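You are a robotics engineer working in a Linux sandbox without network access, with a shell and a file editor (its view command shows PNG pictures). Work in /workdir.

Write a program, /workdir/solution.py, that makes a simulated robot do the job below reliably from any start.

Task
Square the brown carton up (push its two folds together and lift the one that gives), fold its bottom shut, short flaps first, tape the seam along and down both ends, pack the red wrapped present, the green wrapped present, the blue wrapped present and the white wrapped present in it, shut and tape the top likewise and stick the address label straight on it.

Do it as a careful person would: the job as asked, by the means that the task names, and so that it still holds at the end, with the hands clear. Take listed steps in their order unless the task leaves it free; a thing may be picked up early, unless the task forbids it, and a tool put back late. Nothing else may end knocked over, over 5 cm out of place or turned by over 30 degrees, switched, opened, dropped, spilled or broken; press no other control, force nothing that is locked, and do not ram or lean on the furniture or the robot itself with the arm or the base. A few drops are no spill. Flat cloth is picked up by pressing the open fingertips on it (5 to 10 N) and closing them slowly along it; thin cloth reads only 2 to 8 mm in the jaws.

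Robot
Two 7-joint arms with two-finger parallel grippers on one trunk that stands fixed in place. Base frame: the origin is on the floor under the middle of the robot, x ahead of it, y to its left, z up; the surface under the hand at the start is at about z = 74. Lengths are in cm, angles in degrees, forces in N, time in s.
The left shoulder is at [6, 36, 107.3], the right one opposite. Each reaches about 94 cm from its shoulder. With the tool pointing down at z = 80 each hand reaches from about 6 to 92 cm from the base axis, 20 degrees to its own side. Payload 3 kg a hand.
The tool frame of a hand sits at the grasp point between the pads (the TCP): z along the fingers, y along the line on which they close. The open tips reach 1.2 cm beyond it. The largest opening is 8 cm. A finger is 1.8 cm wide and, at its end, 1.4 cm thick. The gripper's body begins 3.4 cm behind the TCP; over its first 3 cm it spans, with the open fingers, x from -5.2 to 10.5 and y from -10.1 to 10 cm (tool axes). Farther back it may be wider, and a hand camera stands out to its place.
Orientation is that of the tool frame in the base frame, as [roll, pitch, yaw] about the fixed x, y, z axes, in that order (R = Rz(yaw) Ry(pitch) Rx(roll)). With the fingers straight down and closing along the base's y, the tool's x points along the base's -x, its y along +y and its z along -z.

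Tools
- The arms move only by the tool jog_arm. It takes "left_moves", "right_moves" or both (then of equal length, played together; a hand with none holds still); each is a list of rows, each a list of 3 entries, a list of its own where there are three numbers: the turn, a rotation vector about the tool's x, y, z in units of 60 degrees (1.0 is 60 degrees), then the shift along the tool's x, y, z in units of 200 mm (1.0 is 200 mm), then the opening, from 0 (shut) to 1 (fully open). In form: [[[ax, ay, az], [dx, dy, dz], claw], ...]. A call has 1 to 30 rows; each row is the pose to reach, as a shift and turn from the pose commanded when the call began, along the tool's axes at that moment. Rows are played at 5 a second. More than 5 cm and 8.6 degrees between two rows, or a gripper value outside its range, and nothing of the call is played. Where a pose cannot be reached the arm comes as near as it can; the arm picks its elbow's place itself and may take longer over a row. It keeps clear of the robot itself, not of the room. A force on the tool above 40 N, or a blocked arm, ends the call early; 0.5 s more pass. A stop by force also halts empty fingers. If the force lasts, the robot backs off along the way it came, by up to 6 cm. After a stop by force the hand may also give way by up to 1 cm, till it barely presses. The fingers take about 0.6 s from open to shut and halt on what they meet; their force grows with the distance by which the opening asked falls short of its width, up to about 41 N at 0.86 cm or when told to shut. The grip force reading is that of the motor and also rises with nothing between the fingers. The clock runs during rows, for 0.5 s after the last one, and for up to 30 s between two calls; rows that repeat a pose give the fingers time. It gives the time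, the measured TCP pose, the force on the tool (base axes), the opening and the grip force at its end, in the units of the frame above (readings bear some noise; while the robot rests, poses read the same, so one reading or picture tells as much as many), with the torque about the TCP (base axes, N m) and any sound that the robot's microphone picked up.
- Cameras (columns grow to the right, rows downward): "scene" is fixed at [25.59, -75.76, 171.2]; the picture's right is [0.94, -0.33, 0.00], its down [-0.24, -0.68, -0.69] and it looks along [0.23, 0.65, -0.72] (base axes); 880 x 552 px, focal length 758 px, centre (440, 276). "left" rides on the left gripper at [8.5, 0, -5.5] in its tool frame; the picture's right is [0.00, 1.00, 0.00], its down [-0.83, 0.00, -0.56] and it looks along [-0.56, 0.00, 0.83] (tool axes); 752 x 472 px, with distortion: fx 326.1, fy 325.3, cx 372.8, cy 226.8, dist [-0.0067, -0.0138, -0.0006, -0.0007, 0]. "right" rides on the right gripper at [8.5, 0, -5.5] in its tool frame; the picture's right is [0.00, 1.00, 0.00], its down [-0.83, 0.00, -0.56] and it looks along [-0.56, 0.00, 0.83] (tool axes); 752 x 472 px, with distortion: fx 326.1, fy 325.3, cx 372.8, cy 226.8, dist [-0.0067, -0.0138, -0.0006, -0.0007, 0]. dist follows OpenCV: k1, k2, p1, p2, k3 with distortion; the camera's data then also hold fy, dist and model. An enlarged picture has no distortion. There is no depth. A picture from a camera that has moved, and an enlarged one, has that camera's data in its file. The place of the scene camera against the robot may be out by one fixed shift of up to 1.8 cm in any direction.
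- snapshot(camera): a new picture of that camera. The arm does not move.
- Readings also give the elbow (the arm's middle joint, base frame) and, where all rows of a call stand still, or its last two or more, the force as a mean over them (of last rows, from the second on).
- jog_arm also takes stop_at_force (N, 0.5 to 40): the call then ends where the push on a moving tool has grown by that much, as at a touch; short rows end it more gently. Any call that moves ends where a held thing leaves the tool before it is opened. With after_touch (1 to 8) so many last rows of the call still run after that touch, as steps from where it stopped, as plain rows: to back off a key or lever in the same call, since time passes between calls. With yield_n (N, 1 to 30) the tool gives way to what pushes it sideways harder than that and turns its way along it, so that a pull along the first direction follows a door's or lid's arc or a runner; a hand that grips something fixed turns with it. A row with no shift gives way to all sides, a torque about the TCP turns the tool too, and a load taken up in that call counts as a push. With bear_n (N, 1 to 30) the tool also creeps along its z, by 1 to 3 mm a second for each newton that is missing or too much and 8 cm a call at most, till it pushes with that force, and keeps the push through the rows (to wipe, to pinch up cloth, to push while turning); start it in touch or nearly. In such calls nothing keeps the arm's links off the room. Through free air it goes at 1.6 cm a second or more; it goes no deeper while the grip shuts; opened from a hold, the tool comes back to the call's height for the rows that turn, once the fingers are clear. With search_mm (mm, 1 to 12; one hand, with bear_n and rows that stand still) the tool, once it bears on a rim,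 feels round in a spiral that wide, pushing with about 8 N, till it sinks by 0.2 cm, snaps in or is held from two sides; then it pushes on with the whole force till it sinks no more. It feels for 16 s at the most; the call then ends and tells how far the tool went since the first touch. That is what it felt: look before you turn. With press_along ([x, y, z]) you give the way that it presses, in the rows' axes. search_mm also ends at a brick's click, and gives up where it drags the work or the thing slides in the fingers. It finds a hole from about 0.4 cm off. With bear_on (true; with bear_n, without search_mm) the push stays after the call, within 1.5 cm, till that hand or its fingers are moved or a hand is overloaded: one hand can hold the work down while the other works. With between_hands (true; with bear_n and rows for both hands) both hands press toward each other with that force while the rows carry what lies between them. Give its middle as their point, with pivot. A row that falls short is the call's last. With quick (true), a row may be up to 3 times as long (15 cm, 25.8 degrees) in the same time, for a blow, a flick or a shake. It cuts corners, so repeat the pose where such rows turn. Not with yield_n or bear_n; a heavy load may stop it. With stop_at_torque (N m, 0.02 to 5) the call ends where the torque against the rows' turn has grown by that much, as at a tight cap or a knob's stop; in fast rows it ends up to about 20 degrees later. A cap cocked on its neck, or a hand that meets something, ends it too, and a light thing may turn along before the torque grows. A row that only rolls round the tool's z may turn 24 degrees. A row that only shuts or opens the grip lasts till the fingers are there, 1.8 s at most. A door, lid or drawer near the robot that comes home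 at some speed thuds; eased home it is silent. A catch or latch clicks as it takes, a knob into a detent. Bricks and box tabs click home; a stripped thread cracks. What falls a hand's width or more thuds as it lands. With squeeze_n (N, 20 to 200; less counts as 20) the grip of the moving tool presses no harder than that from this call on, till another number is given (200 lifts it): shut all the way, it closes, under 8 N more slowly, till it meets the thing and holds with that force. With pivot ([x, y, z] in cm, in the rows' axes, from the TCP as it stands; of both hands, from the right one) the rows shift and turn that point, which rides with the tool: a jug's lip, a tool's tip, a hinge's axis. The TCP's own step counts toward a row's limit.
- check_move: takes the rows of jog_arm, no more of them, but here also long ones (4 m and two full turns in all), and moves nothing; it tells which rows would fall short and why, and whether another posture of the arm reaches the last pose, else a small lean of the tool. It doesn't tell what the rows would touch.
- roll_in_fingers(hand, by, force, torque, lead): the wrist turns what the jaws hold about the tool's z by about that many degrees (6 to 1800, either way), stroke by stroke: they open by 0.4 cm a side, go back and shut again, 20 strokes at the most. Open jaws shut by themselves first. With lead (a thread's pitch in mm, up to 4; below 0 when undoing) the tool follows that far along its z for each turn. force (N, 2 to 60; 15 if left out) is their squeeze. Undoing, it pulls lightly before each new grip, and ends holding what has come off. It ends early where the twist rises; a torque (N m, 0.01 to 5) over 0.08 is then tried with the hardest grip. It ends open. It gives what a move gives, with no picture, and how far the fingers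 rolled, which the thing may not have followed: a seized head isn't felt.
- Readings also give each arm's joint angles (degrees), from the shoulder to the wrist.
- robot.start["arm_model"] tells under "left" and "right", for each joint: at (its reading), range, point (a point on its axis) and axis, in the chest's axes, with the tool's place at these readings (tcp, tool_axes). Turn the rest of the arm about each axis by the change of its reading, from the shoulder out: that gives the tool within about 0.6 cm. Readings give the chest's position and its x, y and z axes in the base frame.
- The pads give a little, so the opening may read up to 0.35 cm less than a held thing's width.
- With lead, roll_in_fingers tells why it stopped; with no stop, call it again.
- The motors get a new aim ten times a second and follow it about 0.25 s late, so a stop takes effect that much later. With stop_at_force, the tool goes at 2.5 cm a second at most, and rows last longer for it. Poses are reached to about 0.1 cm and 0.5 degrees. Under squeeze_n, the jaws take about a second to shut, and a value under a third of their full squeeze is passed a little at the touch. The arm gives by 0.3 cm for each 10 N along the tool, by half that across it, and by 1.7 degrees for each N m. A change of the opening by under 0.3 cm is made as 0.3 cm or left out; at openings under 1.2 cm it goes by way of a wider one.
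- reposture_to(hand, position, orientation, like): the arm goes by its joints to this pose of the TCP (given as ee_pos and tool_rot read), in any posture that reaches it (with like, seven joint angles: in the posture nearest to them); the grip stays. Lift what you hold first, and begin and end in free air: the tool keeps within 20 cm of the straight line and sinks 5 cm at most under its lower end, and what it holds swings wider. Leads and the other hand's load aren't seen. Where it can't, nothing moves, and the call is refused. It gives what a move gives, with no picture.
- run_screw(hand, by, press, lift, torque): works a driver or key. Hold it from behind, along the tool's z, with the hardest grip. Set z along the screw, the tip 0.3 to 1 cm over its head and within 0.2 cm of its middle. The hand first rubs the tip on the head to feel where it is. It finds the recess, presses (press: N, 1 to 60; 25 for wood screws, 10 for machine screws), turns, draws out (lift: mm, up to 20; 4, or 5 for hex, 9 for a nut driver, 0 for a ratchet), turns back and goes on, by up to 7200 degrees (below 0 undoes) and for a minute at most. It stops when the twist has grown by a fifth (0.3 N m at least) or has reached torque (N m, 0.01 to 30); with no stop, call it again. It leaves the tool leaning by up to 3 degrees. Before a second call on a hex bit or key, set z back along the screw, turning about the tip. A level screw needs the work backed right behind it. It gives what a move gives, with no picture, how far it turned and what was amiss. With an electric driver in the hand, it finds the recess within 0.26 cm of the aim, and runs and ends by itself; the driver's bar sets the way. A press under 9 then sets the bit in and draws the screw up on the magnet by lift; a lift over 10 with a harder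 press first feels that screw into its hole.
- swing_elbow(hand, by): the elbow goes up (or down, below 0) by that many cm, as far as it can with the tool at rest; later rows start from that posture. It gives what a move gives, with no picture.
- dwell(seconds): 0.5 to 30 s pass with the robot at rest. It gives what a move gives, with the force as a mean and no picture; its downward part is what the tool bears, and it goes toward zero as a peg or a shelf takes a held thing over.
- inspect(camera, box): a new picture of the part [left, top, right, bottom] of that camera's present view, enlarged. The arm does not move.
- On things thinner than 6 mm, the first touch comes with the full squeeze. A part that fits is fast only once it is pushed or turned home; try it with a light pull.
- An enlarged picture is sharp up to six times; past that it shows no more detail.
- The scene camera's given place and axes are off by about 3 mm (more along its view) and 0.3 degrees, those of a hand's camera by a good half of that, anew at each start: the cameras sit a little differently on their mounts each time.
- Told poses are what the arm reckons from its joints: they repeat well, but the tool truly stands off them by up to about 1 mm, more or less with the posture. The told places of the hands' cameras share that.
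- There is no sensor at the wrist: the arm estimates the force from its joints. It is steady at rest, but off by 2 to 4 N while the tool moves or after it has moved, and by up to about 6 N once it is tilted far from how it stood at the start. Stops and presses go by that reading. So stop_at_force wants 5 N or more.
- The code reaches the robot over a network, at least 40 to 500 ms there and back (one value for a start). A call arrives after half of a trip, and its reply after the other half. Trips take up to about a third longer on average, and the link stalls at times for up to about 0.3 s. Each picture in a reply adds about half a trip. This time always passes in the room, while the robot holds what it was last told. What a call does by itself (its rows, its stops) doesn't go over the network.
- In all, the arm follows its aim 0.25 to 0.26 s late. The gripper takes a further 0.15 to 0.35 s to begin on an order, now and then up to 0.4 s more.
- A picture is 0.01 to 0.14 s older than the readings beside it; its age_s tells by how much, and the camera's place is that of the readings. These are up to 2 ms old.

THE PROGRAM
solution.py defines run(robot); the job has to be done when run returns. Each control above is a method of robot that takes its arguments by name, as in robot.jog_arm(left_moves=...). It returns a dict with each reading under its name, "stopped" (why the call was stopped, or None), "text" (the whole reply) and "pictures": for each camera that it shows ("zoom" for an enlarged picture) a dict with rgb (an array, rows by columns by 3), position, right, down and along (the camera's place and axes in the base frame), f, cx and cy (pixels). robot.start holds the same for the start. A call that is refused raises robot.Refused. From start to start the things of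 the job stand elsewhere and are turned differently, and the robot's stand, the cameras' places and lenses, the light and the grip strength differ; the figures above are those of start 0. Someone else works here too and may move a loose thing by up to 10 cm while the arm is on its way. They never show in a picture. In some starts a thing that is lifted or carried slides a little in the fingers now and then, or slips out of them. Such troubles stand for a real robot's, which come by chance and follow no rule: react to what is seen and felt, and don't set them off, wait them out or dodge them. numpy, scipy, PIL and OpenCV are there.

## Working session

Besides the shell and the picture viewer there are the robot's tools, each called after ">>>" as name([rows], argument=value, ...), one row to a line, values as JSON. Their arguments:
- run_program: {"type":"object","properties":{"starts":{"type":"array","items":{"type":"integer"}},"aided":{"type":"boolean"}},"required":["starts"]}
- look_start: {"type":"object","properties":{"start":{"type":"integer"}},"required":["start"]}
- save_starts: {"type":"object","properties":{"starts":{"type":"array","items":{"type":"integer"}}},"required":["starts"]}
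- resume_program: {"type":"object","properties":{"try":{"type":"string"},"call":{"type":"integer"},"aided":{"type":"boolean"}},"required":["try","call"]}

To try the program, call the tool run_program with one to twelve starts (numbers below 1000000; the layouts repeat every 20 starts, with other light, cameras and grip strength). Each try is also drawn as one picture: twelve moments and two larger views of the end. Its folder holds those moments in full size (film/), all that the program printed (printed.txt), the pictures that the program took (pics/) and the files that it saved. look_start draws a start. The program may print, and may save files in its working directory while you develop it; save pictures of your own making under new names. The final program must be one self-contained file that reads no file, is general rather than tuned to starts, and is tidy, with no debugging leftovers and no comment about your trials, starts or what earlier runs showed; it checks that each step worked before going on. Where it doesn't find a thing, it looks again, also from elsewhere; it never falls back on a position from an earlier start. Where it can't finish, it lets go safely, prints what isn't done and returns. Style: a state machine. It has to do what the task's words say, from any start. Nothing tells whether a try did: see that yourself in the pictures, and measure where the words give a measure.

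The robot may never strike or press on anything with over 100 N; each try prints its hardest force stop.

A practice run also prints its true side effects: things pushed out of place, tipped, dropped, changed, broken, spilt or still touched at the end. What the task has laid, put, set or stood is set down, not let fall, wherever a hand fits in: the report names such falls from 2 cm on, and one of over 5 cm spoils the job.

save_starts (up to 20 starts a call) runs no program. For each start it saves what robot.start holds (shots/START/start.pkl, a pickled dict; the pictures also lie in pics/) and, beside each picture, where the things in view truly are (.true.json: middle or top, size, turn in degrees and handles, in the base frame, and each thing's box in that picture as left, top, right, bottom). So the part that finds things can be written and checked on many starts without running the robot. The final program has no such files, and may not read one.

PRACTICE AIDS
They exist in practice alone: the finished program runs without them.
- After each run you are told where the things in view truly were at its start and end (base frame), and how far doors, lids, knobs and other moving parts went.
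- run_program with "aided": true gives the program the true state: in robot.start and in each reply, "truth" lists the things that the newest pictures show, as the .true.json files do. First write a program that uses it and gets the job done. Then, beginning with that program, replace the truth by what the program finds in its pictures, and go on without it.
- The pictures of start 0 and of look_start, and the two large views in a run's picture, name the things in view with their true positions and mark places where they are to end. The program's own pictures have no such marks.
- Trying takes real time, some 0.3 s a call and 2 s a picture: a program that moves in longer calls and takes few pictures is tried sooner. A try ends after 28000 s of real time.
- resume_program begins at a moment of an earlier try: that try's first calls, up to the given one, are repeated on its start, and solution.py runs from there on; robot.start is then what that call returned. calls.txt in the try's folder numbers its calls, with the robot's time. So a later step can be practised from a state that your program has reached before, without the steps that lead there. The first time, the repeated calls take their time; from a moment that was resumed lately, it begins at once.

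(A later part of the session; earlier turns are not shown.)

```bash
cd /workdir; cat src/p8*.py
```

```text
# ---------------------------------------------------------------- the job

STEPS = ('square the carton', 'fold the bottom', 'tape the bottom', *(f'pack the {name} present' for name in PRESENTS),
         'fold the top', 'tape the top', 'stick the label on')
SURVEYS = (((50, 16, 126, 3), (44, -26, 126, 18)), ((40, 24, 128, 10), (56, -34, 128, 2)),
           ((54, 6, 122, 6), (38, -22, 128, 8)))

# The hand's body fits the carton only along its middle, so the presents go there in two stacks, the right one first.
# For each layer and stack: the hand's lean, its offset along the present and its place across the carton.
STOWAGE = (((15, 1.6, 0.3), (20, -1.0, 2.7)), ((0, 1.4, -2.0), (10, -1.0, 2.7)))
FLOOR = 0.5


def sweep(*stations, step=5):
    """Values in steps from the first station through the others, without the first."""
    return [value for first, last in zip(stations, stations[1:])
            for value in np.linspace(first, last, int(np.ceil(np.abs(np.subtract(last, first)).max() / step)) + 1)[1:]]


def expect(condition, complaint):
    if not condition:
        raise Trouble(complaint)


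class Job:
    """Each state looks at what it needs, acts, checks the result and returns the next state."""

    def __init__(self, robot):
        self.arms, self.scene, self.done = Arms(robot), Scene(), set()
        self.flat = self.carton = self.place = self.gun_home = self.gun_grip = self.skew = None
        self.setbacks, self.bends, self.rips = Counter(), 0, 0
        self.stacks, self.blocked, self.views, self.lifted, self.jams = ([], []), [], [], None, 0

    @property
    def end(self):
        """The end of the carton that is up."""
        return 'bottom' if self.carton.frame.p[2] > ON_FLAPS - 1 else 'top'

    def unpacked(self):
        return [name for name in PRESENTS if f'pack the {name} present' not in self.done]

    def next_state(self):
        """What the standing carton needs next, as it was last seen."""
        long, short = self.carton.long.values(), self.carton.short.values()
        if self.rips:
            return self.check_taped
        if f'tape the {self.end}' in self.done:
            return self.turn_over if self.end == 'bottom' else self.take_label
        if self.lifted and find_inside(self.views, self.unpacked()[0], self.carton.frame) is not None:
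            return self.take_out
        if self.end == 'top' and self.unpacked():
            return self.pack if max(long) < -45 else self.open_long_flaps
        if min(long) > 26:
            return self.hold_flaps_shut
        if min(short) > 45:
            return self.fold_long_flaps
        lowest, highest = (-14, -2) if self.end == 'top' or self.setbacks['fold_short_flaps'] else (-14, 6)
        return self.fold_short_flaps if lowest < min(long) and max(long) < highest else self.raise_long_flaps

    # ---- looking

    def clear_height(self):
        return (self.carton.frame.p[2] if self.carton else ON_FLAPS) + 12

    def clutter(self):
        return [frame @ solid for frame, solid in self.scene.small_things()]

    def overview(self, which=0):
        self.arms.travel(self.clear_height(), **{hand: aim_camera(vec(x, y, z), (x + ahead, y, TABLE), -X).jaws(8)
                                                 for hand, (x, y, z, ahead) in zip(HANDS, SURVEYS[which])})
        self.arms.unwind()
        return [self.arms.look(hand) for hand in HANDS]

    def views_across(self, centre, z, yaw=65):
        self.arms.travel(self.clear_height(), **{hand: overlook(sign, centre, z, yaw) for hand, sign in SIGN.items()})
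        self.arms.unwind()
        return [self.arms.look(hand, self.clutter()) for hand in HANDS]

    def measure(self, *guesses):
        """Look at the standing carton and keep whichever guess, once fitted, shows it best."""
        frame = guesses[0].frame
        for yaw, rise in ((65, 28), (45, 34)):
            self.views = self.views_across(frame.p, min(frame.p[2] + rise, 121), yaw)
            carton = best_carton(self.views, guesses)
            if carton:
                self.carton = carton
                return
        raise Trouble('the carton is not seen as expected')

    def stand_by(self):
        """The right hand goes where it is out of the left one's way and has the carton in view."""
        self.arms.travel(self.clear_height(), right=overlook(-1, self.carton.frame.p - 16 * Y, TABLE + 38))

    def carton_stayed(self):
        """A glance from the right hand, since somebody may have moved the carton."""
        seen = best_carton([self.arms.look(RIGHT, self.clutter())], [self.carton])
        return bool(seen) and seen.frame.gap(self.carton.frame)[0] < 1.5

    def taken(self):
        """Where no present and no board can be."""
        scene = self.scene
        solids = [rectangle(0, scene.edge, -90, 90), rectangle(0, 120, scene.left_end, 90)]
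        solids += gun_solids(scene.gun) + [scene.feeder @ FEEDER, scene.label @ LABEL]
        solids += [scene.leaflet @ rectangle(-0.5, 30, -25, 25)] if scene.leaflet else []
        return solids + (self.carton.solids()[:1] if self.carton else [self.flat @ FLAT])

    # ---- states

    def survey(self):
        scene, views = self.scene, []
        for which in range(len(SURVEYS)):
            views += self.overview(which)
            scene.edge, scene.right_end, scene.left_end = find_table(views)
            scene.leaflet, scene.gun = find_leaflet(views, scene.edge), find_gun(views)
            scene.label = scene.feeder = find_label(views)
            self.flat = find_flat_carton(views)
            if self.flat and scene.gun and scene.label:
                scene.board = find_board(views, self.taken())
            if scene.board:
                scene.presents = {name: find_present(views[-2], name, scene.board, self.taken()) for name in PRESENTS}
                if all(scene.presents.values()) and scene.leaflet:
                    break
        expect(scene.board, 'the things of the job were not all found')
        return self.slide_carton

    def find_flat_again(self):
        for which in range(len(SURVEYS)):
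            flat = find_flat_carton(self.overview(which))
            if flat:
                self.flat = flat
                return
        raise Trouble('the flat carton was not found')

    def follow_flat(self, hands):
        """True if the flat carton still lies about where it was seen."""
        flat = follow_flat_carton([self.arms.look(hand, self.clutter()) for hand in hands], self.flat)
        if flat and self.flat.gap(flat)[0] < 2 and self.flat.gap(flat)[1] < 5:
            self.flat = flat
            return True
        self.find_flat_again()
        return False

    def slide_carton(self):
        """Slide the flat carton to where both hands fit beside its folds, the one that gives on the left."""
        arms, goal = self.arms, self.scene.place_for_squaring(self.flat)
        for _ in range(4):
            shift, turn = self.flat.gap(goal)
            if shift < 1.2 and turn < 4:
                break
            midway = self.flat.toward(goal, 0.5).yaw
            press = Pose([0, 0, 2.3], down(wrap(midway - 45, 180) + 45 - midway), 8)
            arms.travel(TABLE + 20, left=overlook(1, goal.p + 20 * Y, TABLE + 42), right=self.flat @ press.up(12))
            if not self.follow_flat(HANDS):
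                continue
            arms.move(right=self.flat @ press.up(1), step=2.5)
            arms.move(right=self.flat @ press.up(-0.6), step=0.3)
            arms.move(right=[frame @ press.up(-0.6) for frame in self.scene.way_to_slide(self.flat, goal)],
                      step=1, turn=3)
            self.find_flat_again()
        expect(self.flat.gap(goal)[0] < 3 and self.flat.gap(goal)[1] < 10, 'the flat carton did not slide')
        return self.square

    def square(self):
        """Push the folds together, lift the one that gives, and open the tube past square so that it stays open."""
        arms = self.arms
        arms.travel(TABLE + 20, **{hand: self.flat @ beside_fold(sign, 1, 16) for hand, sign in SIGN.items()})
        if not self.follow_flat(HANDS):
            return self.slide_carton if self.setback(self.slide_carton, 'the flat carton has moved') else None
        flat, preload = self.flat, 0.72 + 0.2 * self.setbacks['square']
        arms.move_both(flat, beside_fold, [(1, 4)], step=2.5)
        expect(not arms.move_both(flat, beside_fold, [(1, 1.4)], step=0.5, stop_at_force=10),
               'a hand met something beside the carton')
        arms.move_both(flat, beside_fold, [-preload], step=0.25)
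        arms.move(left=[flat @ fold_lifted(angle, preload) for angle in sweep(0, 35, step=1.5)])
        arms.move_both(flat, folds_opened, sweep((37.5, 0, 0), (60, 25, 10), (90, 40, 20), (115, 60, 32), step=3.5))
        try:
            arms.move_both(flat, folds_opened, sweep((115, 60, 32), (136, 78, 42), step=2), stop_at_force=15)
        finally:
            back = sweep((122, 66, 35), (110, 57, 30), (85, 40, 22), (66, 30, 20), step=3.5)
            arms.move_both(flat, folds_opened, back)
        arms.move(left=arms.aim[LEFT].moved(flat.R @ vec(-8, 0, 4)),
                  right=arms.aim[RIGHT].moved(flat.R @ vec(3, 0, 10)), step=0.8)
        return self.stand_up

    def stand_up(self):
        """Pinch the upper bottom flap and set the tube on its top flaps, its long walls across the robot."""
        arms = self.arms
        tube = find_lying_carton(self.views_across(self.flat.p, TABLE + 40), self.flat)
        if tube is None:
            self.find_flat_again()
            return self.slide_carton if self.setback(self.square, 'the carton did not open') else None
        x, y, yaw, corner = tube
        crease = level(x, y, yaw) @ level(2 * HALF_WIDTH * cos(corner), -5.05, 90, SKIN + 2 * HALF_WIDTH * sin(corner))
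        self.place = self.scene.place_for_taping(ON_FLAPS, self.flat.p)
        arms.travel(TABLE + 28, left=crease @ at_lying_flap(12, 12, 40), right=overlook(-1, self.place.p - 22 * Y, 112))
        arms.move(left=crease @ [at_lying_flap(11.5, 0.5), at_lying_flap(5.3, 0)], step=2)
        arms.move(left=[crease @ at_lying_flap(5.3, rise, 62, opening)
                        for rise, opening in ((0.3, 3), (0.8, 1.5)) + ((1.5, 0),) * 4])
        expect(arms.pose[LEFT].opening > 0.15, 'the flap was missed')
        on_flap = Pose([-HALF_WIDTH * cos(corner), -HALF_WIDTH * sin(corner), 5.65], down(180), 0)
        pinch = within_reach(LEFT, level(*self.place.p[:2], 90, ON_FLAPS) @ on_flap.up(8)).up(-8)
        with arms.carrying():
            arms.move(left=[crease @ at_lying_flap(5.3, 9, 62, 0), crease @ at_lying_flap(1, 16, 40, 0), pinch.up(8)],
                      step=2, turn=5)
            arms.move(left=pinch.up(2.5), step=1.5)
        arms.move(left=pinch.up(-1.2), step=0.4, stop_at_force=6)
        arms.grip(LEFT, 4)
        self.measure(Carton(pinch @ on_flap.inv(), 85 - corner))
        self.done.add('square the carton')
        return self.next_state()

    def turn_carton(self, goal):
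        """Pinch the right long flap and carry the open carton to the goal frame."""
        arms = self.arms
        for _ in range(3):
            carton = self.carton
            shift, turn = carton.frame.gap(goal)
            if shift < 2 and turn < 6:
                return
            pinch = pinch_right_flap(carton.long[-1])
            arms.travel(self.clear_height() + 2, left=overlook(1, goal.p + 14 * Y, self.clear_height() + 10),
                        right=carton.frame @ pinch.up(4))
            missed = arms.move(right=carton.frame @ pinch, step=0.5, stop_at_force=10) or arms.grip(RIGHT, 0) < 0.15
            if not missed:
                pinch = pinch.jaws(0)
                arms.move(right=[carton.frame.toward(goal, share) @ pinch.up(0.6) for share in np.linspace(0, 1, 17)]
                          + [goal @ pinch], step=1.5)
                carton = carton.placed(goal)
            arms.grip(RIGHT, 4)
            self.measure(carton)
        raise Trouble('the carton did not turn')

    def fold_short_flaps(self):
        """Both at once and past level, so that they stay well bent."""
        arms = self.arms
        if self.end == 'top':
            self.place = self.scene.place_for_taping(ON_BOTTOM, self.carton.frame.p)
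        self.turn_carton(level(*self.place.p[:2], 90, self.place.p[2]))
        frame = self.carton.frame
        arms.travel(self.clear_height(), **{hand: frame @ at_short(sign, -4, 12) for hand, sign in SIGN.items()})
        arms.move_both(frame, at_short, [(-3.5, 4)], step=2)
        arms.move_both(frame, push_short, [0, *sweep(0, 128)], step=0.6, stop_at_force=20)
        reached = (frame.inv() @ arms.aim[LEFT]).p
        angle = np.clip(bearing([reached[2], 11 - reached[0]]), 0, 90)
        arms.move_both(frame, push_short, [angle, 0.7 * angle, 0.45 * angle], step=1)
        arms.move_both(frame, at_short, [(0, 12)])
        self.measure(Carton(frame, 2, self.carton.long.values(), (60, 60)))
        expect(min(self.carton.short.values()) > 45, 'the short flaps did not fold')
        return self.next_state()

    def fold_long_flaps(self):
        """Upright short flaps would wedge the long ones, so they are held down until the right one covers them."""
        arms = self.arms
        if self.carton.long[-1] < 15:
            self.turn_carton(self.place)
        frame, (left, right), x = self.carton.frame, self.carton.long.values(), self.carton.between_short_flaps(4.4)

        def edge(side, first, last):
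            return [frame @ on_long_edge(side, angle) for angle in sweep(first, last, step=4)]
        first = press_short_flaps(x, 11, 0) if right < 35 else on_long_edge(1, left, 4)
        arms.travel(self.clear_height(), left=frame @ first, right=frame @ on_long_edge(-1, right, 4, 33))
        if right < 35:
            arms.move(left=frame @ press_short_flaps(x, 6, 0), step=2.5)
            arms.move(left=frame @ [press_short_flaps(x, 0, 0), press_short_flaps(x, -1, 8)], step=0.8)
        arms.move(right=frame @ on_long_edge(-1, right, 0.6), step=1.5)
        arms.move(right=frame @ on_long_edge(-1, right), step=0.3)
        if right < 35:
            arms.move(right=edge(-1, right, 40))
            arms.move(left=frame @ press_short_flaps(x, 11, 8), step=2)
        left -= 3
        arms.move(left=frame @ [on_long_edge(1, left, 4), on_long_edge(1, left, 0.6)], step=1.5)
        arms.move(left=frame @ on_long_edge(1, left), step=0.3)
        arms.move(right=edge(-1, max(right, 40), 90))
        expect(not arms.move(left=edge(1, left, 90), stop_at_force=18), 'the left long flap did not follow')
        arms.call('dwell', seconds=10 if self.end == 'top' else 2)
        arms.move_both(frame, on_long_edge, [(angle, 0.3, 55) for angle in (80, 70, 60, 50, 40)] + [(35, 3, 45)],
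                       step=1)
        self.measure(Carton(frame, 2, (47, 47), (85, 85)))
        expect(min(self.carton.long.values()) > 26, 'the long flaps did not fold')
        return self.next_state()
< truncated lines 283-533 >
...frame, push_long_out, [-100, -75, -50], step=1.5)
        self.measure(Carton(frame, self.carton.shear, (-64, -64)))
        expect(max(self.carton.long.values()) < -45, 'the long flaps did not stay open')
        return self.next_state()

    def clearest(self, name, options):
        """Of these lists of left hand poses, the one with the most room that keeps the wrist within its range."""
        others = copy(self.scene)
        others.presents = {key: present for key, present in self.scene.presents.items() if key != name}

        def cost(poses):
            points, wrist = cloud([solid for pose in poses for solid in hand_at(pose)]), wrap(facing(poses[0]) + 55)
            blocked = sum(poses[0].gap(pose)[0] < 1 and poses[0].gap(pose)[1] < 30 for pose in self.blocked)
            return others.crowding(points, self.carton, 1) + (wrist / 130) ** 8 + abs(wrist) / 1000 + blocked
        return min(options, key=lambda poses: cost(poses) + (poses[0].opening > 7) / 10)

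    def next_stack(self):
        return int(len(self.stacks[1]) < len(self.stacks[0]))

    def stowage(self, stack):
        return STOWAGE[bool(self.stacks[stack])][stack]

    def stowed(self, stack, height):
        """The left hand's pose with a present of this height on that stack."""
        lean, _, across = self.stowage(stack)
        z = FLOOR + height + (sum(self.stacks[stack]) - 0.2 if self.stacks[stack] else 0)
        return self.carton.frame.at_height(TABLE) @ Pose([0, across, z], leaning(-90, lean), 0)

    def grasp_for(self, name):
        (frame, size), (lean, offset, _) = self.scene.presents[name], self.stowage(self.next_stack())
        grasps = []
        for turn in range(0, 360, 90):
            length, width = abs(rot(Z, turn) @ size)[:2]
            along = np.clip(offset, 1.2 - length / 2, length / 2 - 1.2)
            grasp = Pose([-along, 0, size[2] - 0.6], leaning(0, lean), min(width + 1.6, 8))
            grasps.append([frame @ level(0, 0, turn, 0) @ grasp])
        return self.clearest(name, grasps)[0]

    def see_presents(self, views, wanted):
        """Bring the presents' places up to date; how far the wanted one was from where it was believed."""
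        presents, before = self.scene.presents, self.scene.presents[wanted]
        presents[wanted] = None
        for name in self.unpacked():
            found = (find_present(view, name, self.scene.board, self.taken()) for view in views)
            presents[name] = next(filter(None, found), presents[name])
        return before.frame.gap(presents[wanted].frame)[0] if before and presents[wanted] else np.inf

    def reach_for(self, name):
        """Come down over the present until it is seen right between the fingers."""
        arms, scene, rise = self.arms, self.scene, 13
        searches = iter(range(-1, len(SURVEYS)))
        for _ in range(10):
            if scene.presents[name]:
                grasp = self.grasp_for(name).jaws(8)
                if room_beside(self.carton, grasp) < 0.3:
                    self.draw_carton_aside(grasp)
                    raise Trouble(f'the {name} present lay too close to the carton')
                arms.travel(TABLE + (16 if rise < 13 else 25), left=grasp.up(13))
                arms.move(left=grasp.up(rise), step=2.5)
                error = self.see_presents([arms.look(LEFT)], name)
                if rise < 13 and error < 1:
                    return
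                rise = 4 if error < 3 else 13
            elif (which := next(searches, 0)) < 0:
                arms.travel(TABLE + 25, left=overlook(1, scene.board.p, TABLE + 25))
                self.see_presents([arms.look(LEFT)], name)
            else:
                self.see_presents(self.overview(which), name)
                self.stand_by()
        raise Trouble(f'the {name} present was not found')

    def draw_carton_aside(self, grasp):
        """Press on the long wall that is nearer to the grasp and slide the carton away from it."""
        arms, frame = self.arms, self.carton.frame
        side = np.sign((frame.inv() @ grasp.p)[1])
        way, press = self.scene.way_aside(self.carton, side, grasp), frame @ tool([0, 7.3 * side, LID], down(-90), 6)
        arms.travel(self.clear_height(), left=press.up(3))
        expect(arms.move(left=press.up(-1), step=0.3, stop_at_force=6), 'the wall of the carton was missed')
        press = arms.aim[LEFT].up(-0.5)
        arms.move(left=press, step=0.3)
        arms.move(left=press.moved(way), step=0.7)
        self.carton = self.carton.placed(frame.moved(way))

    def topple(self, name):
        """A present that has come to stand on its end is too tall for the carton."""
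        frame, size = self.scene.presents[name]
        turns = (0, 180) if size[0] < size[1] else (90, 270)
        pushes = [[frame @ level(0, 0, turn, 0) @ Pose([x, 0, size[2] + 0.2], down(yaw), 0)
                   for x in (-min(size) / 2 - 1.6, 2)] for turn in turns for yaw in (0, 180)]
        start, end = self.clearest(name, pushes)
        self.arms.travel(TABLE + 20, left=start.up(2))
        self.arms.move(left=[start, end, end.up(3)], step=0.6, stop_at_force=10)

    def push_stack_aside(self):
        """Push the right stack's upper present over to the wall, to make room for the left stack."""
        floor, top = self.carton.frame.at_height(TABLE), FLOOR + sum(self.stacks[0])
        way = [floor @ Pose([0, y, top + z], leaning(-90, lean), 2)
               for y, z, lean in ((3.8, 2.2, 24), (3.8, 0.3, 24), (0.8, 0.3, 16), (1.5, 1.1, 17))]
        self.arms.move(left=[self.arms.aim[LEFT].at_height(way[0].p[2]), *way], step=0.7, stop_at_force=15)
        self.arms.move(left=self.arms.aim[LEFT].at_height(TABLE + 25), step=2.5)

    def count_packed(self, name):
        self.scene.presents[name], self.lifted, self.jams = None, None, 0
        self.done.add(f'pack the {name} present')

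    def pack(self):
        arms, name, stack = self.arms, self.unpacked()[0], self.next_stack()
        self.stand_by()
        if self.jams and stack:
            arms.travel(TABLE + 25, left=self.stowed(1, 0).at_height(TABLE + 16).jaws(2))
            self.push_stack_aside()
        self.reach_for(name)
        (frame, size), grasp = self.scene.presents[name], self.grasp_for(name)
        if size[2] > 5.2:
            self.topple(name)
            raise Trouble(f'the {name} present stood on its end')
        width, stowed = abs(grasp.R[:, 1] @ frame.R) @ size, self.stowed(stack, size[2])
        arms.move(left=grasp.up(3), step=2.5)
        if arms.move(left=grasp, step=0.5, stop_at_force=10):
            self.blocked.append(grasp)
            raise Trouble(f'the hand met something on its way to the {name} present')
        expect(abs(arms.grip(LEFT, 0, squeeze_n=20) - width) < 0.5, f'the {name} present was missed')
        self.lifted = grasp
        with arms.carrying():
            arms.move(left=grasp.jaws(0).up(3), step=1.5)
            arms.move(left=[grasp.jaws(0).at_height(TABLE + 25), stowed.at_height(TABLE + 25)])
            expect(self.carton_stayed(), 'the carton has moved')
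            arms.move(left=stowed.at_height(TABLE + 16), step=2.5)
            arms.move(left=stowed, step=0.5, stop_at_force=12)
            if arms.aim[LEFT].p[2] > (ON_BOTTOM - 1.2 if self.jams else stowed.p[2] + 1.5):
                self.jams += 1
                raise Trouble(f'the {name} present does not go in')
        expect(abs(arms.pose[LEFT].opening - width) < 0.5, f'the {name} present slipped out')
        arms.grip(LEFT, min(width + 1.2, 8))
        self.stacks[stack].append(size[2])
        self.count_packed(name)
        if not stack and len(self.stacks[0]) == 1:
            self.push_stack_aside()
        self.measure(self.carton)
        return self.next_state()

    def take_out(self):
        """A present that fell into the carton goes back to where it lay; where the hand cannot get at it, it stays."""
        arms, name, frame = self.arms, self.unpacked()[0], self.carton.frame
        x, y, _ = find_inside(self.views, name, frame) + 0.6 * X
        stack, height = int(y > 0), PRESENTS[name][2]
        if abs(x) > 4 or self.setbacks['take_out'] % 3 == 2:
            self.stacks[stack].extend([height] * int(abs(x) < 4))
            self.count_packed(name)
            return self.next_state()
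        grasp = self.stowed(stack, height).moved(np.clip(x, -0.8, 0.8) * frame.R[:, 0]).jaws(8)
        back = Pose(self.lifted.p, leaning(facing(self.lifted), self.stowage(stack)[0]), 0)
        self.stand_by()
        arms.travel(TABLE + 25, left=grasp.at_height(TABLE + 16))
        arms.move(left=grasp, step=0.5, stop_at_force=10)
        expect(arms.grip(LEFT, 0, squeeze_n=20) > 2.4, f'the {name} present was missed in the carton')
        with arms.carrying():
            arms.move(left=arms.aim[LEFT].at_height(TABLE + 16), step=0.5, stop_at_force=20)
            arms.travel(TABLE + 25, left=back.up(5))
        arms.move(left=back.up(-2), step=0.4, stop_at_force=7)
        arms.grip(LEFT, 8)
        return self.look_again

    def raise_long_flaps(self):
        """Bring the long flaps back to just outside upright, where the short ones pass between them."""
        arms, frame, angles = self.arms, self.carton.frame, self.carton.long
        self.bends += 1
        expect(self.bends % 5, 'the long flaps do not stay upright')
        inward = [hand for hand, sign in SIGN.items() if angles[sign] > -14]
        if len(inward) < 2:
            first = min(angles.values()) - 10
            outside = against_flap(first - 5, 8.5, 30, 0.9, 1)
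            arms.travel(self.clear_height(), **{hand: frame @ at_long(sign, outside[0] - 1, 14, 15)
                                                for hand, sign in SIGN.items()})
            arms.move_both(frame, at_long, [(*outside, 30)], step=2.5)
            arms.move_both(frame, push_long_in, [first, *sweep(first, 14 + 4 * self.bends, step=7)])
            arms.move_both(frame, at_long, [(-7, 7, 35)], step=1.5)
        else:
            arms.travel(self.clear_height(), **{hand: frame @ at_long(sign, 2.7, 12, 22) for hand, sign in SIGN.items()})
            arms.move_both(frame, at_long, [(2.7, 6.2, 22)], step=2)
            arms.move_both(frame, push_long_out, [-12], step=0.5)
            arms.move_both(frame, at_long, [(2, 6.2, 18)])
        self.measure(Carton(frame, self.carton.shear, (-5, -5), self.carton.short.values()))
        return self.next_state()

    def take_label(self):
        arms, scene = self.arms, self.scene
        self.stand_by()
        for rise in (17, 17, 30, 17):
            arms.travel(self.clear_height(), left=scene.label @ Pose([-4, 0, rise], down(-60), 8))
            label = find_label([arms.look(LEFT)])
            settled = label is not None and rise < 20 and label.gap(scene.label)[0] < 2
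            scene.label = scene.feeder = label or scene.label
            if settled:
                break
        expect(settled, 'the label was not found')
        expect(self.carton_stayed(), 'the carton has moved')
        self.skew = np.clip((22 + left_wrist_bend(label @ under_label(0, 0, 0, 0))) / 1.75, 0, 22)

        def under(*stations):
            return [label @ under_label(self.skew, *station) for station in stations]
        beside = label @ level(-3, -14, 15, 0) @ under_label(self.skew, 0, 14, 3.5)  # round the wrist's straight posture
        arms.move(left=[Pose(beside.p, down(-60), 3.5), beside, *under((-1.5, 6, 3.5))])
        arms.move(left=under((-1, -1.4, 3.5), (1, -1.1, 3.5), (1.3, 0.3, 3.5), (1.9, 1.6, 3.5)), step=0.6)
        arms.move(left=under(*((1.9, 1.6, opening) for opening in (3, 2.5, 2, 1.5, 1, 0.5, 0))), squeeze_n=200)
        arms.grip(LEFT, 0)
        arms.move(left=under((2.2, 3, 0), (2.8, 6, 0), (3, 13, 0)), step=0.6)
        return self.stick_label

    def stick_label(self):
        """Stand the hanging label on its far end on the left flap, tip it down flat, let go and press it on."""
        arms, frame, skew = self.arms, self.carton.frame, self.skew
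        arms.move(left=frame @ lay_label(skew, 57).up(8), step=2.5)
        arms.move(left=frame @ lay_label(skew, 57).up(1), step=1.5)
        arms.move(left=[frame @ lay_label(skew, angle) for angle in (57, *sweep(57, 0))], step=0.6)
        arms.grip(LEFT, 1.2)
        arms.move(left=frame @ lay_label(skew, 0, 1.2, 3), step=0.3)
        arms.move(left=frame @ lay_label(skew, 0, 1.2, 8), step=1)
        laid = frame @ level(-0.5, 3.6, 0, LID)
        watching = laid @ Pose([0, -3, 14], down(-90), 8)
        arms.travel(self.clear_height(), left=watching)
        label = find_label_on_lid(arms.look(LEFT), laid)
        expect(label, 'the label is not on the carton')
        for x in (4, 0, -4):
            press = label @ tool([x, 0, 0], down(0), 3)
            arms.move(left=press.up(2), step=2.5)
            arms.move(left=press.up(-0.8), step=0.3, stop_at_force=10)
            arms.move(left=press.up(2), step=1)
        arms.travel(self.clear_height(), left=watching)
        label = find_label_on_lid(arms.look(LEFT), label)
        expect(label and abs(wrap(label.yaw - frame.yaw, 180)) < 8, 'the label does not lie straight on the carton')
        self.done.add('stick the label on')
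        return self.park

    def park(self):
        self.arms.travel(self.clear_height(), **{hand: Pose([42, 12 + 16 * sign, 116], down(0), 8)
                                                 for hand, sign in SIGN.items()})

    # ---- setbacks

    def setback(self, state, reason):
        """Note it; True while the state is worth another try."""
        print(f'{state.__name__}: {reason}')
        self.setbacks[state.__name__] += 1
        return self.setbacks[state.__name__] < (9 if state in (self.pack, self.tape, self.fetch_gun) else 4)

    def let_go(self):
        for hand in HANDS:
            try:
                self.arms.withdraw(hand, self.clear_height())
            except Trouble as trouble:
                print(f'letting go: {trouble}')

    def look_again(self):
        if not self.scene.board:
            return self.survey
        if not self.carton:
            return self.stand_up
        if not self.scene.gun and self.setbacks['fetch_gun'] < 8:
            return self.fetch_gun
        guesses = [self.carton]
        if self.end == 'bottom' and 'tape the bottom' in self.done:
            guesses.append(Carton(self.carton.frame.at_height(ON_BOTTOM)))
        self.measure(*guesses)
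        return self.next_state()

    def run(self, state):
        while state:
            try:
                state = state()
            except Trouble as trouble:
                state = self.look_again if self.setback(state, trouble) else None
                self.let_go()
        self.let_go()
        left_over = [step for step in STEPS if step not in self.done]
        print('Not done: ' + ', '.join(left_over) if left_over else 'All done.')


def run(robot):
    job = Job(robot)
    job.run(job.survey)
```

```bash
cd /workdir; sed -n 283,535p src/p8*.py
```

```text
    def hold_flaps_shut(self):
        arms, frame = self.arms, self.carton.frame
        first = np.clip(min(self.carton.long.values()) - 12, 15, 35)
        arms.travel(self.clear_height(), left=frame @ on_long_flaps(first, 5),
                    right=frame @ Pose([2, -20, 20], down(90), 8))
        arms.move(left=frame @ on_long_flaps(first, 1.5), step=2)
        arms.move(left=frame @ [*map(on_long_flaps, sweep(first, 90)), on_long_flaps(90, -0.4)])
        shut = best_carton([arms.look(RIGHT, self.clutter())], [Carton(frame, 2, (90, 90), (90, 90))])
        expect(shut and min(shut.long.values()) > 75, 'the long flaps are not shut')
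        self.carton = shut
        self.done.add(f'fold the {self.end}')
        return self.take_gun

    def grip_gun(self, grip, squeeze):
        arms, grip = self.arms, grip.jaws(6)
        arms.move(right=grip @ Pose(-5.5 * Z, opening=6), step=2.5)
        expect(not arms.move(right=grip @ Pose(-0.5 * Z, opening=6), step=0.5, stop_at_force=10),
               'the hand met the tape gun too early')
        arms.move(right=grip, step=0.3)
        expect(1.8 < arms.grip(RIGHT, 0, squeeze_n=squeeze) < 2.6, 'the tape gun was missed')

    def take_gun(self):
        arms, scene = self.arms, self.scene
        expect(scene.gun, 'the tape gun is lost')
        for _ in range(3):
            arms.travel(self.clear_height() + 2, right=scene.gun @ Pose([-5, -1.8, 16], down(0), 8))
            believed, scene.gun = scene.gun, find_gun([arms.look(RIGHT)])
            self.gun_home = self.gun_home or scene.gun or believed
            expect(scene.gun, 'the tape gun is not where it was')
            if scene.gun.gap(believed)[0] < 2:
                break
        gun, scene.gun, self.gun_grip = scene.gun, None, GUN_GRIP
        expect(not scene.crowding(cloud(hand_at(gun @ GUN_GRIP)), self.carton, 0.5), 'the tape gun is hemmed in')
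        self.grip_gun(gun @ GUN_GRIP, 200)
        arms.move(right=[gun @ gun_raised(share) @ GUN_GRIP for share in np.linspace(0, 1, 11)])
        return self.tape

    def see_fallen_gun(self):
        """The gun's pose, and the views that it was found in."""
        arms = self.arms
        for which in range(len(SURVEYS)):
            views = self.overview(which)
            for view in views:
                view.hide(self.clutter())
            red = find_red(views)
            if red is None:
                continue
            views = []
            for yaw in (70, 0, -70):
                arms.travel(self.clear_height(), left=overlook(1, vec(50, 25, 0), TABLE + 38),
                            right=within_reach(RIGHT, overlook(-1, red, TABLE + 38, yaw)))
                views.append(arms.look(RIGHT, self.clutter()))
            gun = find_fallen_gun(views)
            if gun:
                return gun, views
        raise Trouble('the tape gun was not found')

    def fetch_gun(self):
        """One step toward having the fallen gun lie at its place again, the right way up."""
        scene, home = self.scene, self.gun_home
        gun, views = self.see_fallen_gun()
        lying = level(*gun.p[:2], gun.yaw, GUN_Z)
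        upright, (shift, turn) = gun.R[2, 2] > 0.95 and gun.p[2] < GUN_Z + 2, lying.gap(home)
        if upright and shift < 12 and turn < 45 and scene.risk([lying @ GUN_GRIP.jaws(6)], self.carton) < 1:
            scene.gun = lying
            return self.look_again
        grips = [(lean, twist) for lean in range(-225, 46, 15) for twist in (0, 180)]
        grip = scene.safest(grips, lambda *grip: [gun @ on_gun_tail(*grip, back) for back in (0, 8)], self.carton)
        if grip and not (upright and turn < 35):
            self.lay_gun_back(gun, views, *grip)
        else:
            self.pull_gun(gun)
        raise Trouble('the tape gun had to be moved')

    def come_over(self, pose):
        """Take the right hand slowly to a pose in free air, turning its wrist the way that stays within its range."""
        arms, above = self.arms, self.clear_height() + 6
        halfway = down(20 + wrap(facing(pose) - 40) / 2)
        arms.move(right=[within_reach(RIGHT, Pose([*pose.p[:2], above], R, pose.opening)) for R in (halfway, pose.R)])
        expect(not arms.move(right=pose, step=0.5, stop_at_force=15), 'the hand met something above the tape gun')

    def pull_gun(self, gun):
        """Press on its roll and draw it along."""
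        arms, way = self.arms, self.scene.pull_for(gun, self.gun_home, self.carton)

        def poses(yaw, lean):
            return [on_gun_roll(gun, yaw, lean).moved(shift) for shift in (0 * Z, 8 * Z, way)]
        option = self.scene.safest([(yaw, lean) for lean in (0, 15, 30, 45) for yaw in (0, 30, -30, 60, -60, 90, -90)],
                                   poses, self.carton)
        expect(option, 'the tape gun is out of reach')
        touch = poses(*option)[0]
        self.come_over(touch.up(8))
        expect(arms.move(right=touch.up(-2), step=0.4, stop_at_force=8), 'the tape gun was missed')
        arms.move(right=arms.aim[RIGHT].up(-0.7), step=0.3)
        arms.move(right=arms.aim[RIGHT].moved(way), step=0.5, stop_at_force=20)

    def lay_gun_back(self, gun, views, lean, twist):
        """Lift it by its handle's end, swing it to hang hub forward, and lay it down at its place."""
        arms, home, grip = self.arms, self.gun_home, gun @ on_gun_tail(lean, twist)
        self.come_over(gun @ on_gun_tail(lean, twist, 8))
        gun = find_fallen_gun(views + [arms.look(RIGHT, self.clutter())], gun) or gun
        self.grip_gun(gun @ on_gun_tail(lean, twist), 20)
        goal = level(max(home.p[0], 55), home.p[1], -15 if twist else home.yaw, GUN_Z)
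        way = [gun.p + share * (goal.p - gun.p) for share in np.linspace(0, 1, 5)]
        over_carton = min(np.hypot(*(point - self.carton.frame.p)[:2]) for point in way) < 24
        height = (self.carton.frame.p[2] if over_carton else TABLE) + 32
        hung = [within_reach(RIGHT, Pose([*point[:2], height], down(yaw), 0))
                for point, yaw in zip(way, np.linspace(40 + wrap(facing(grip) - 40), goal.yaw + twist, 5))]
        arms.move(right=hung[0], step=1.5)
        arms.move(right=hung[1:], step=2.5)
        arms.move(right=[goal @ Pose([-3, -1.77, 29], lay_by_tail(0, lean, twist).R, 0) for lean in (0, 32, -32)],
                  step=2.5, turn=6)
        arms.move(right=[goal @ lay_by_tail(slope, np.interp(slope, (45, 90), (-32, 0)), twist)
                         for slope in (0, *sweep(0, 80))], step=2.5)
        arms.move(right=goal @ lay_by_tail(90, 0, twist), step=0.5, stop_at_force=10)
        arms.grip(RIGHT, 6)
        above = self.clear_height() + 6
        arms.travel(above, right=within_reach(RIGHT, Pose([*goal.p[:2], above], down(twist / 2), 8)))

    def gun_at(self, x, rise, tilt, y=0, twist=0):
        """The right hand's pose for a station of the gun, twisted against the handle by so many degrees."""
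        grip = Pose(self.gun_grip.p, rot(Z, twist) @ self.gun_grip.R, 0)
        return self.carton.frame @ gun_on_lid(x, rise, tilt, y) @ grip

    def roll_on_wall(self, end, tilt, first, last):
        """The jaws give under the gun's leverage, so with the roller on the wall a twist of the hand sets its push.

        The roll rips audibly for each 2 cm or so of tape that sticks; the count is returned."""
        arms, x = self.arms, end * (HALF_LENGTH + SKIN + 0.9)
        twist = np.interp(arms.squeeze[RIGHT], (20, 34), (11, 3)) + 2 * (end < 0)
        arms.sounds.clear()
        for extra in (0, 4):
            arms.move(right=[self.gun_at(x, first, tilt), self.gun_at(x, first, tilt, twist=-end * (twist + extra)),
                             self.gun_at(x, last, tilt, twist=-end * (twist + extra + 2))], step=0.45, turn=2)
            arms.move(right=self.gun_at(x, last, tilt), turn=3)
            if arms.sounds.count('rip') >= 2:
                break
        expect('rip' in arms.sounds, 'the tape did not stick to the wall')
        return arms.sounds.count('rip')

    def roll_onto_lid(self, opening):
        """The handle slides in the jaws, so the lid is felt for; pried jaws tell of a roller caught behind the edge."""
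        arms = self.arms
        arms.move(right=[self.gun_at(12.6, 0.4, 0), self.gun_at(12.4, 2.6, 0)], step=0.6)
        for rise in np.arange(2.6, 5.5, 0.7):
            caught = arms.move(right=self.gun_at(10, rise, 0), step=0.5, stop_at_force=12)
            if not caught and arms.pose[RIGHT].opening < opening + 0.08:
                break
        expect(arms.move(right=self.gun_at(10, -0.3, 0), step=0.25, stop_at_force=8), 'the roller missed the lid')
        slide = (arms.aim[RIGHT].p - self.gun_at(10, 1.15, 0).p)[2]
        self.gun_grip = self.gun_grip.moved(-slide * X)

    def roll_on_lid(self, stations, weight):
        """Keep the roller's push at about 9 N."""
        for x, tilt in stations:
            self.arms.move(right=self.gun_at(x, 0.8, tilt), step=0.7)
            excess = np.clip(self.arms.force[RIGHT][2] - weight - 9, -9, 30)
            self.gun_grip = self.gun_grip.moved(-excess / 30 * X)

    def carry_gun(self, *frames):
        """Low over the table, from where it is through these frames."""
        frames = [self.arms.aim[RIGHT] @ self.gun_grip.inv(), *frames]
        self.arms.move(right=[frame @ self.gun_grip for pair in zip(frames, frames[1:]) for frame in gun_way(*pair)[1:]],
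                       step=2.5)

    def tape(self):
        try:
            self.run_tape()
        except Trouble as trouble:
            if not isinstance(trouble, Slip):
                self.put_gun_back()
            raise
        self.put_gun_back()
        return self.check_taped

    def run_tape(self):
        """Up the far wall, along the seam and down the near wall; tilting the gun back then cuts the tape."""
        arms, frame, gun = self.arms, self.carton.frame, self.gun_at
        self.carry_gun((arms.aim[RIGHT] @ GUN_GRIP.inv()).up(2.5), frame @ gun_on_lid(14, -6, 0, GUN_BESIDE_WALL))
        arms.move(right=[gun(14, -6, 0), gun(13.2, -6, 0)], step=2)
        weight, opening = arms.force[RIGHT][2], arms.pose[RIGHT].opening
        rips = self.roll_on_wall(1, 0, -6, -0.5)
        self.roll_onto_lid(opening)
        arms.move(left=frame @ on_long_flaps(90, -0.4))
        self.roll_on_lid(((10, 0), (8, 0), (4, 0)), weight)
        expect(arms.pose[RIGHT].opening < opening + 0.3, 'the roller is caught')
        arms.move(left=[frame @ on_long_flaps(90, 1.5), frame @ on_long_flaps(90, 3).moved(6 * Y)], step=1)
        arms.move(left=[frame @ on_long_flaps(90, 7).moved(14 * Y), frame @ hold_beside_tape(10).moved(8 * Y)])
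        self.roll_on_lid(((1, 5), (-2, 10), (-6, 20), (-9, 28)), weight)
        arms.move(left=frame @ [hold_beside_tape(6), hold_beside_tape(1)], step=2.5)
        arms.move(left=frame @ hold_beside_tape(-0.7), step=0.3)
        arms.move(right=[gun(-10.6, 0.8, 32), gun(-11.5, 1.8, 40), gun(-13.2, 1.2, 55), gun(-13.2, -1.8, 66)], step=0.7)
        self.rips = min(rips, self.roll_on_wall(-1, 66, -2, -5.8))
        for tilt in range(46, 20, -4):
            arms.move(right=gun(-12.2, -5.8, tilt), turn=3)
            if 'snap' in arms.sounds or np.linalg.norm(arms.force[RIGHT] - weight * Z) > 8:
                break
        arms.move(right=[gun(-15, -5, tilt), gun(-15, -5, 20, -6), gun(-15, -4, 10, GUN_BESIDE_WALL)], step=1.5)

    def put_gun_back(self):
        """Sideways off the carton, then down on its nose and flat."""
        arms, frame, home = self.arms, self.carton.frame, self.gun_home
        gun = arms.aim[RIGHT] @ self.gun_grip.inv()
        aside = vec(0, min(GUN_BESIDE_WALL - 2 - (frame.inv() @ gun @ GUN_ROLLER)[1], 0), 1)
        self.carry_gun(gun.moved(frame.R @ aside), home @ gun_raised(1).up(2.5))
        arms.move(right=[home @ gun_raised(share).up(0.3) @ self.gun_grip for share in np.linspace(1, 0, 11)], step=1.2,
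                  left=arms.aim[LEFT].at_height(self.clear_height()))
        arms.move(right=home.up(-0.5) @ self.gun_grip, step=0.3, stop_at_force=9)
        arms.grip(RIGHT, 6)
        self.scene.gun = home

    def check_taped(self):
        self.measure(self.carton)
        rips, self.rips = self.rips, 0
        expect(min(self.carton.long.values()) > 75, 'the tape does not hold the flaps')
        expect(taped_share(self.views, self.carton.frame) > 0.9, 'the tape does not cover the seam')
        expect(rips > 1 or self.setbacks['check_taped'] > 1, 'the tape does not reach far down both ends')
        self.done.add(f'tape the {self.end}')
        return self.next_state()

    def turn_over(self):
        """Squeeze the long walls between both hands' fingertips and roll the carton end over end."""
        arms, axis = self.arms, self.carton.frame.at_height(0)

        def squeeze(*stations, **options):
            return arms.move_both(axis, squeeze_wall, stations, **options)
        arms.travel(self.clear_height(), **{hand: axis @ squeeze_wall(sign, FLIP_GRIP_Z + 14, 0, 4)
                                            for hand, sign in SIGN.items()})
        squeeze((FLIP_GRIP_Z + 5, 0, 1.5), step=2.5)
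        expect(not squeeze((FLIP_GRIP_Z, 0, 1.5), step=0.5, stop_at_force=10), 'a hand met something beside the carton')
        squeeze((FLIP_GRIP_Z, 0, -0.8), step=0.4)
        swing = np.clip(44 - left_wrist_bend(arms.aim[LEFT]), 0, 14)
        with arms.carrying():
            squeeze((FLIP_Z, 0, -0.8), step=1.5)
            squeeze(*((FLIP_Z, turn, -0.8, -swing * sin(turn)) for turn in sweep(0, 180, step=6)))
            squeeze((FLIP_END_Z + 1.5, 180, -0.8), step=1.2)
        squeeze((FLIP_END_Z - 0.1, 180, -0.8), step=0.3)
        squeeze((FLIP_END_Z, 180, 1.5), step=0.5)
        squeeze((FLIP_END_Z + 6, 180, 2), (FLIP_END_Z + 22, 180, 6), (FLIP_END_Z + 22, 90, 6))
        self.measure(Carton(axis.at_height(ON_BOTTOM), -2), self.carton)
        expect(self.end == 'top', 'the carton was not turned over')
        return self.next_state()

    def open_long_flaps(self):
        """Bend the long flaps far out, so that they stay clear of the hand's camera."""
        arms, frame = self.arms, self.carton.frame
        arms.travel(self.clear_height(), **{hand: frame @ at_long(sign, 2, 11, 15) for hand, sign in SIGN.items()})
        arms.move_both(frame, at_long, [(2, 5.5, 15)], step=2)
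        arms.move_both(frame, push_long_out, [0, *sweep(0, -125, step=6)])
        arms.move_both(frame, push_long_out, [-100, -75, -50], step=1.5)
        self.measure(Carton(frame, self.carton.shear, (-64, -64)))
        expect(max(self.carton.long.values()) < -45, 'the long flaps did not stay open')
```

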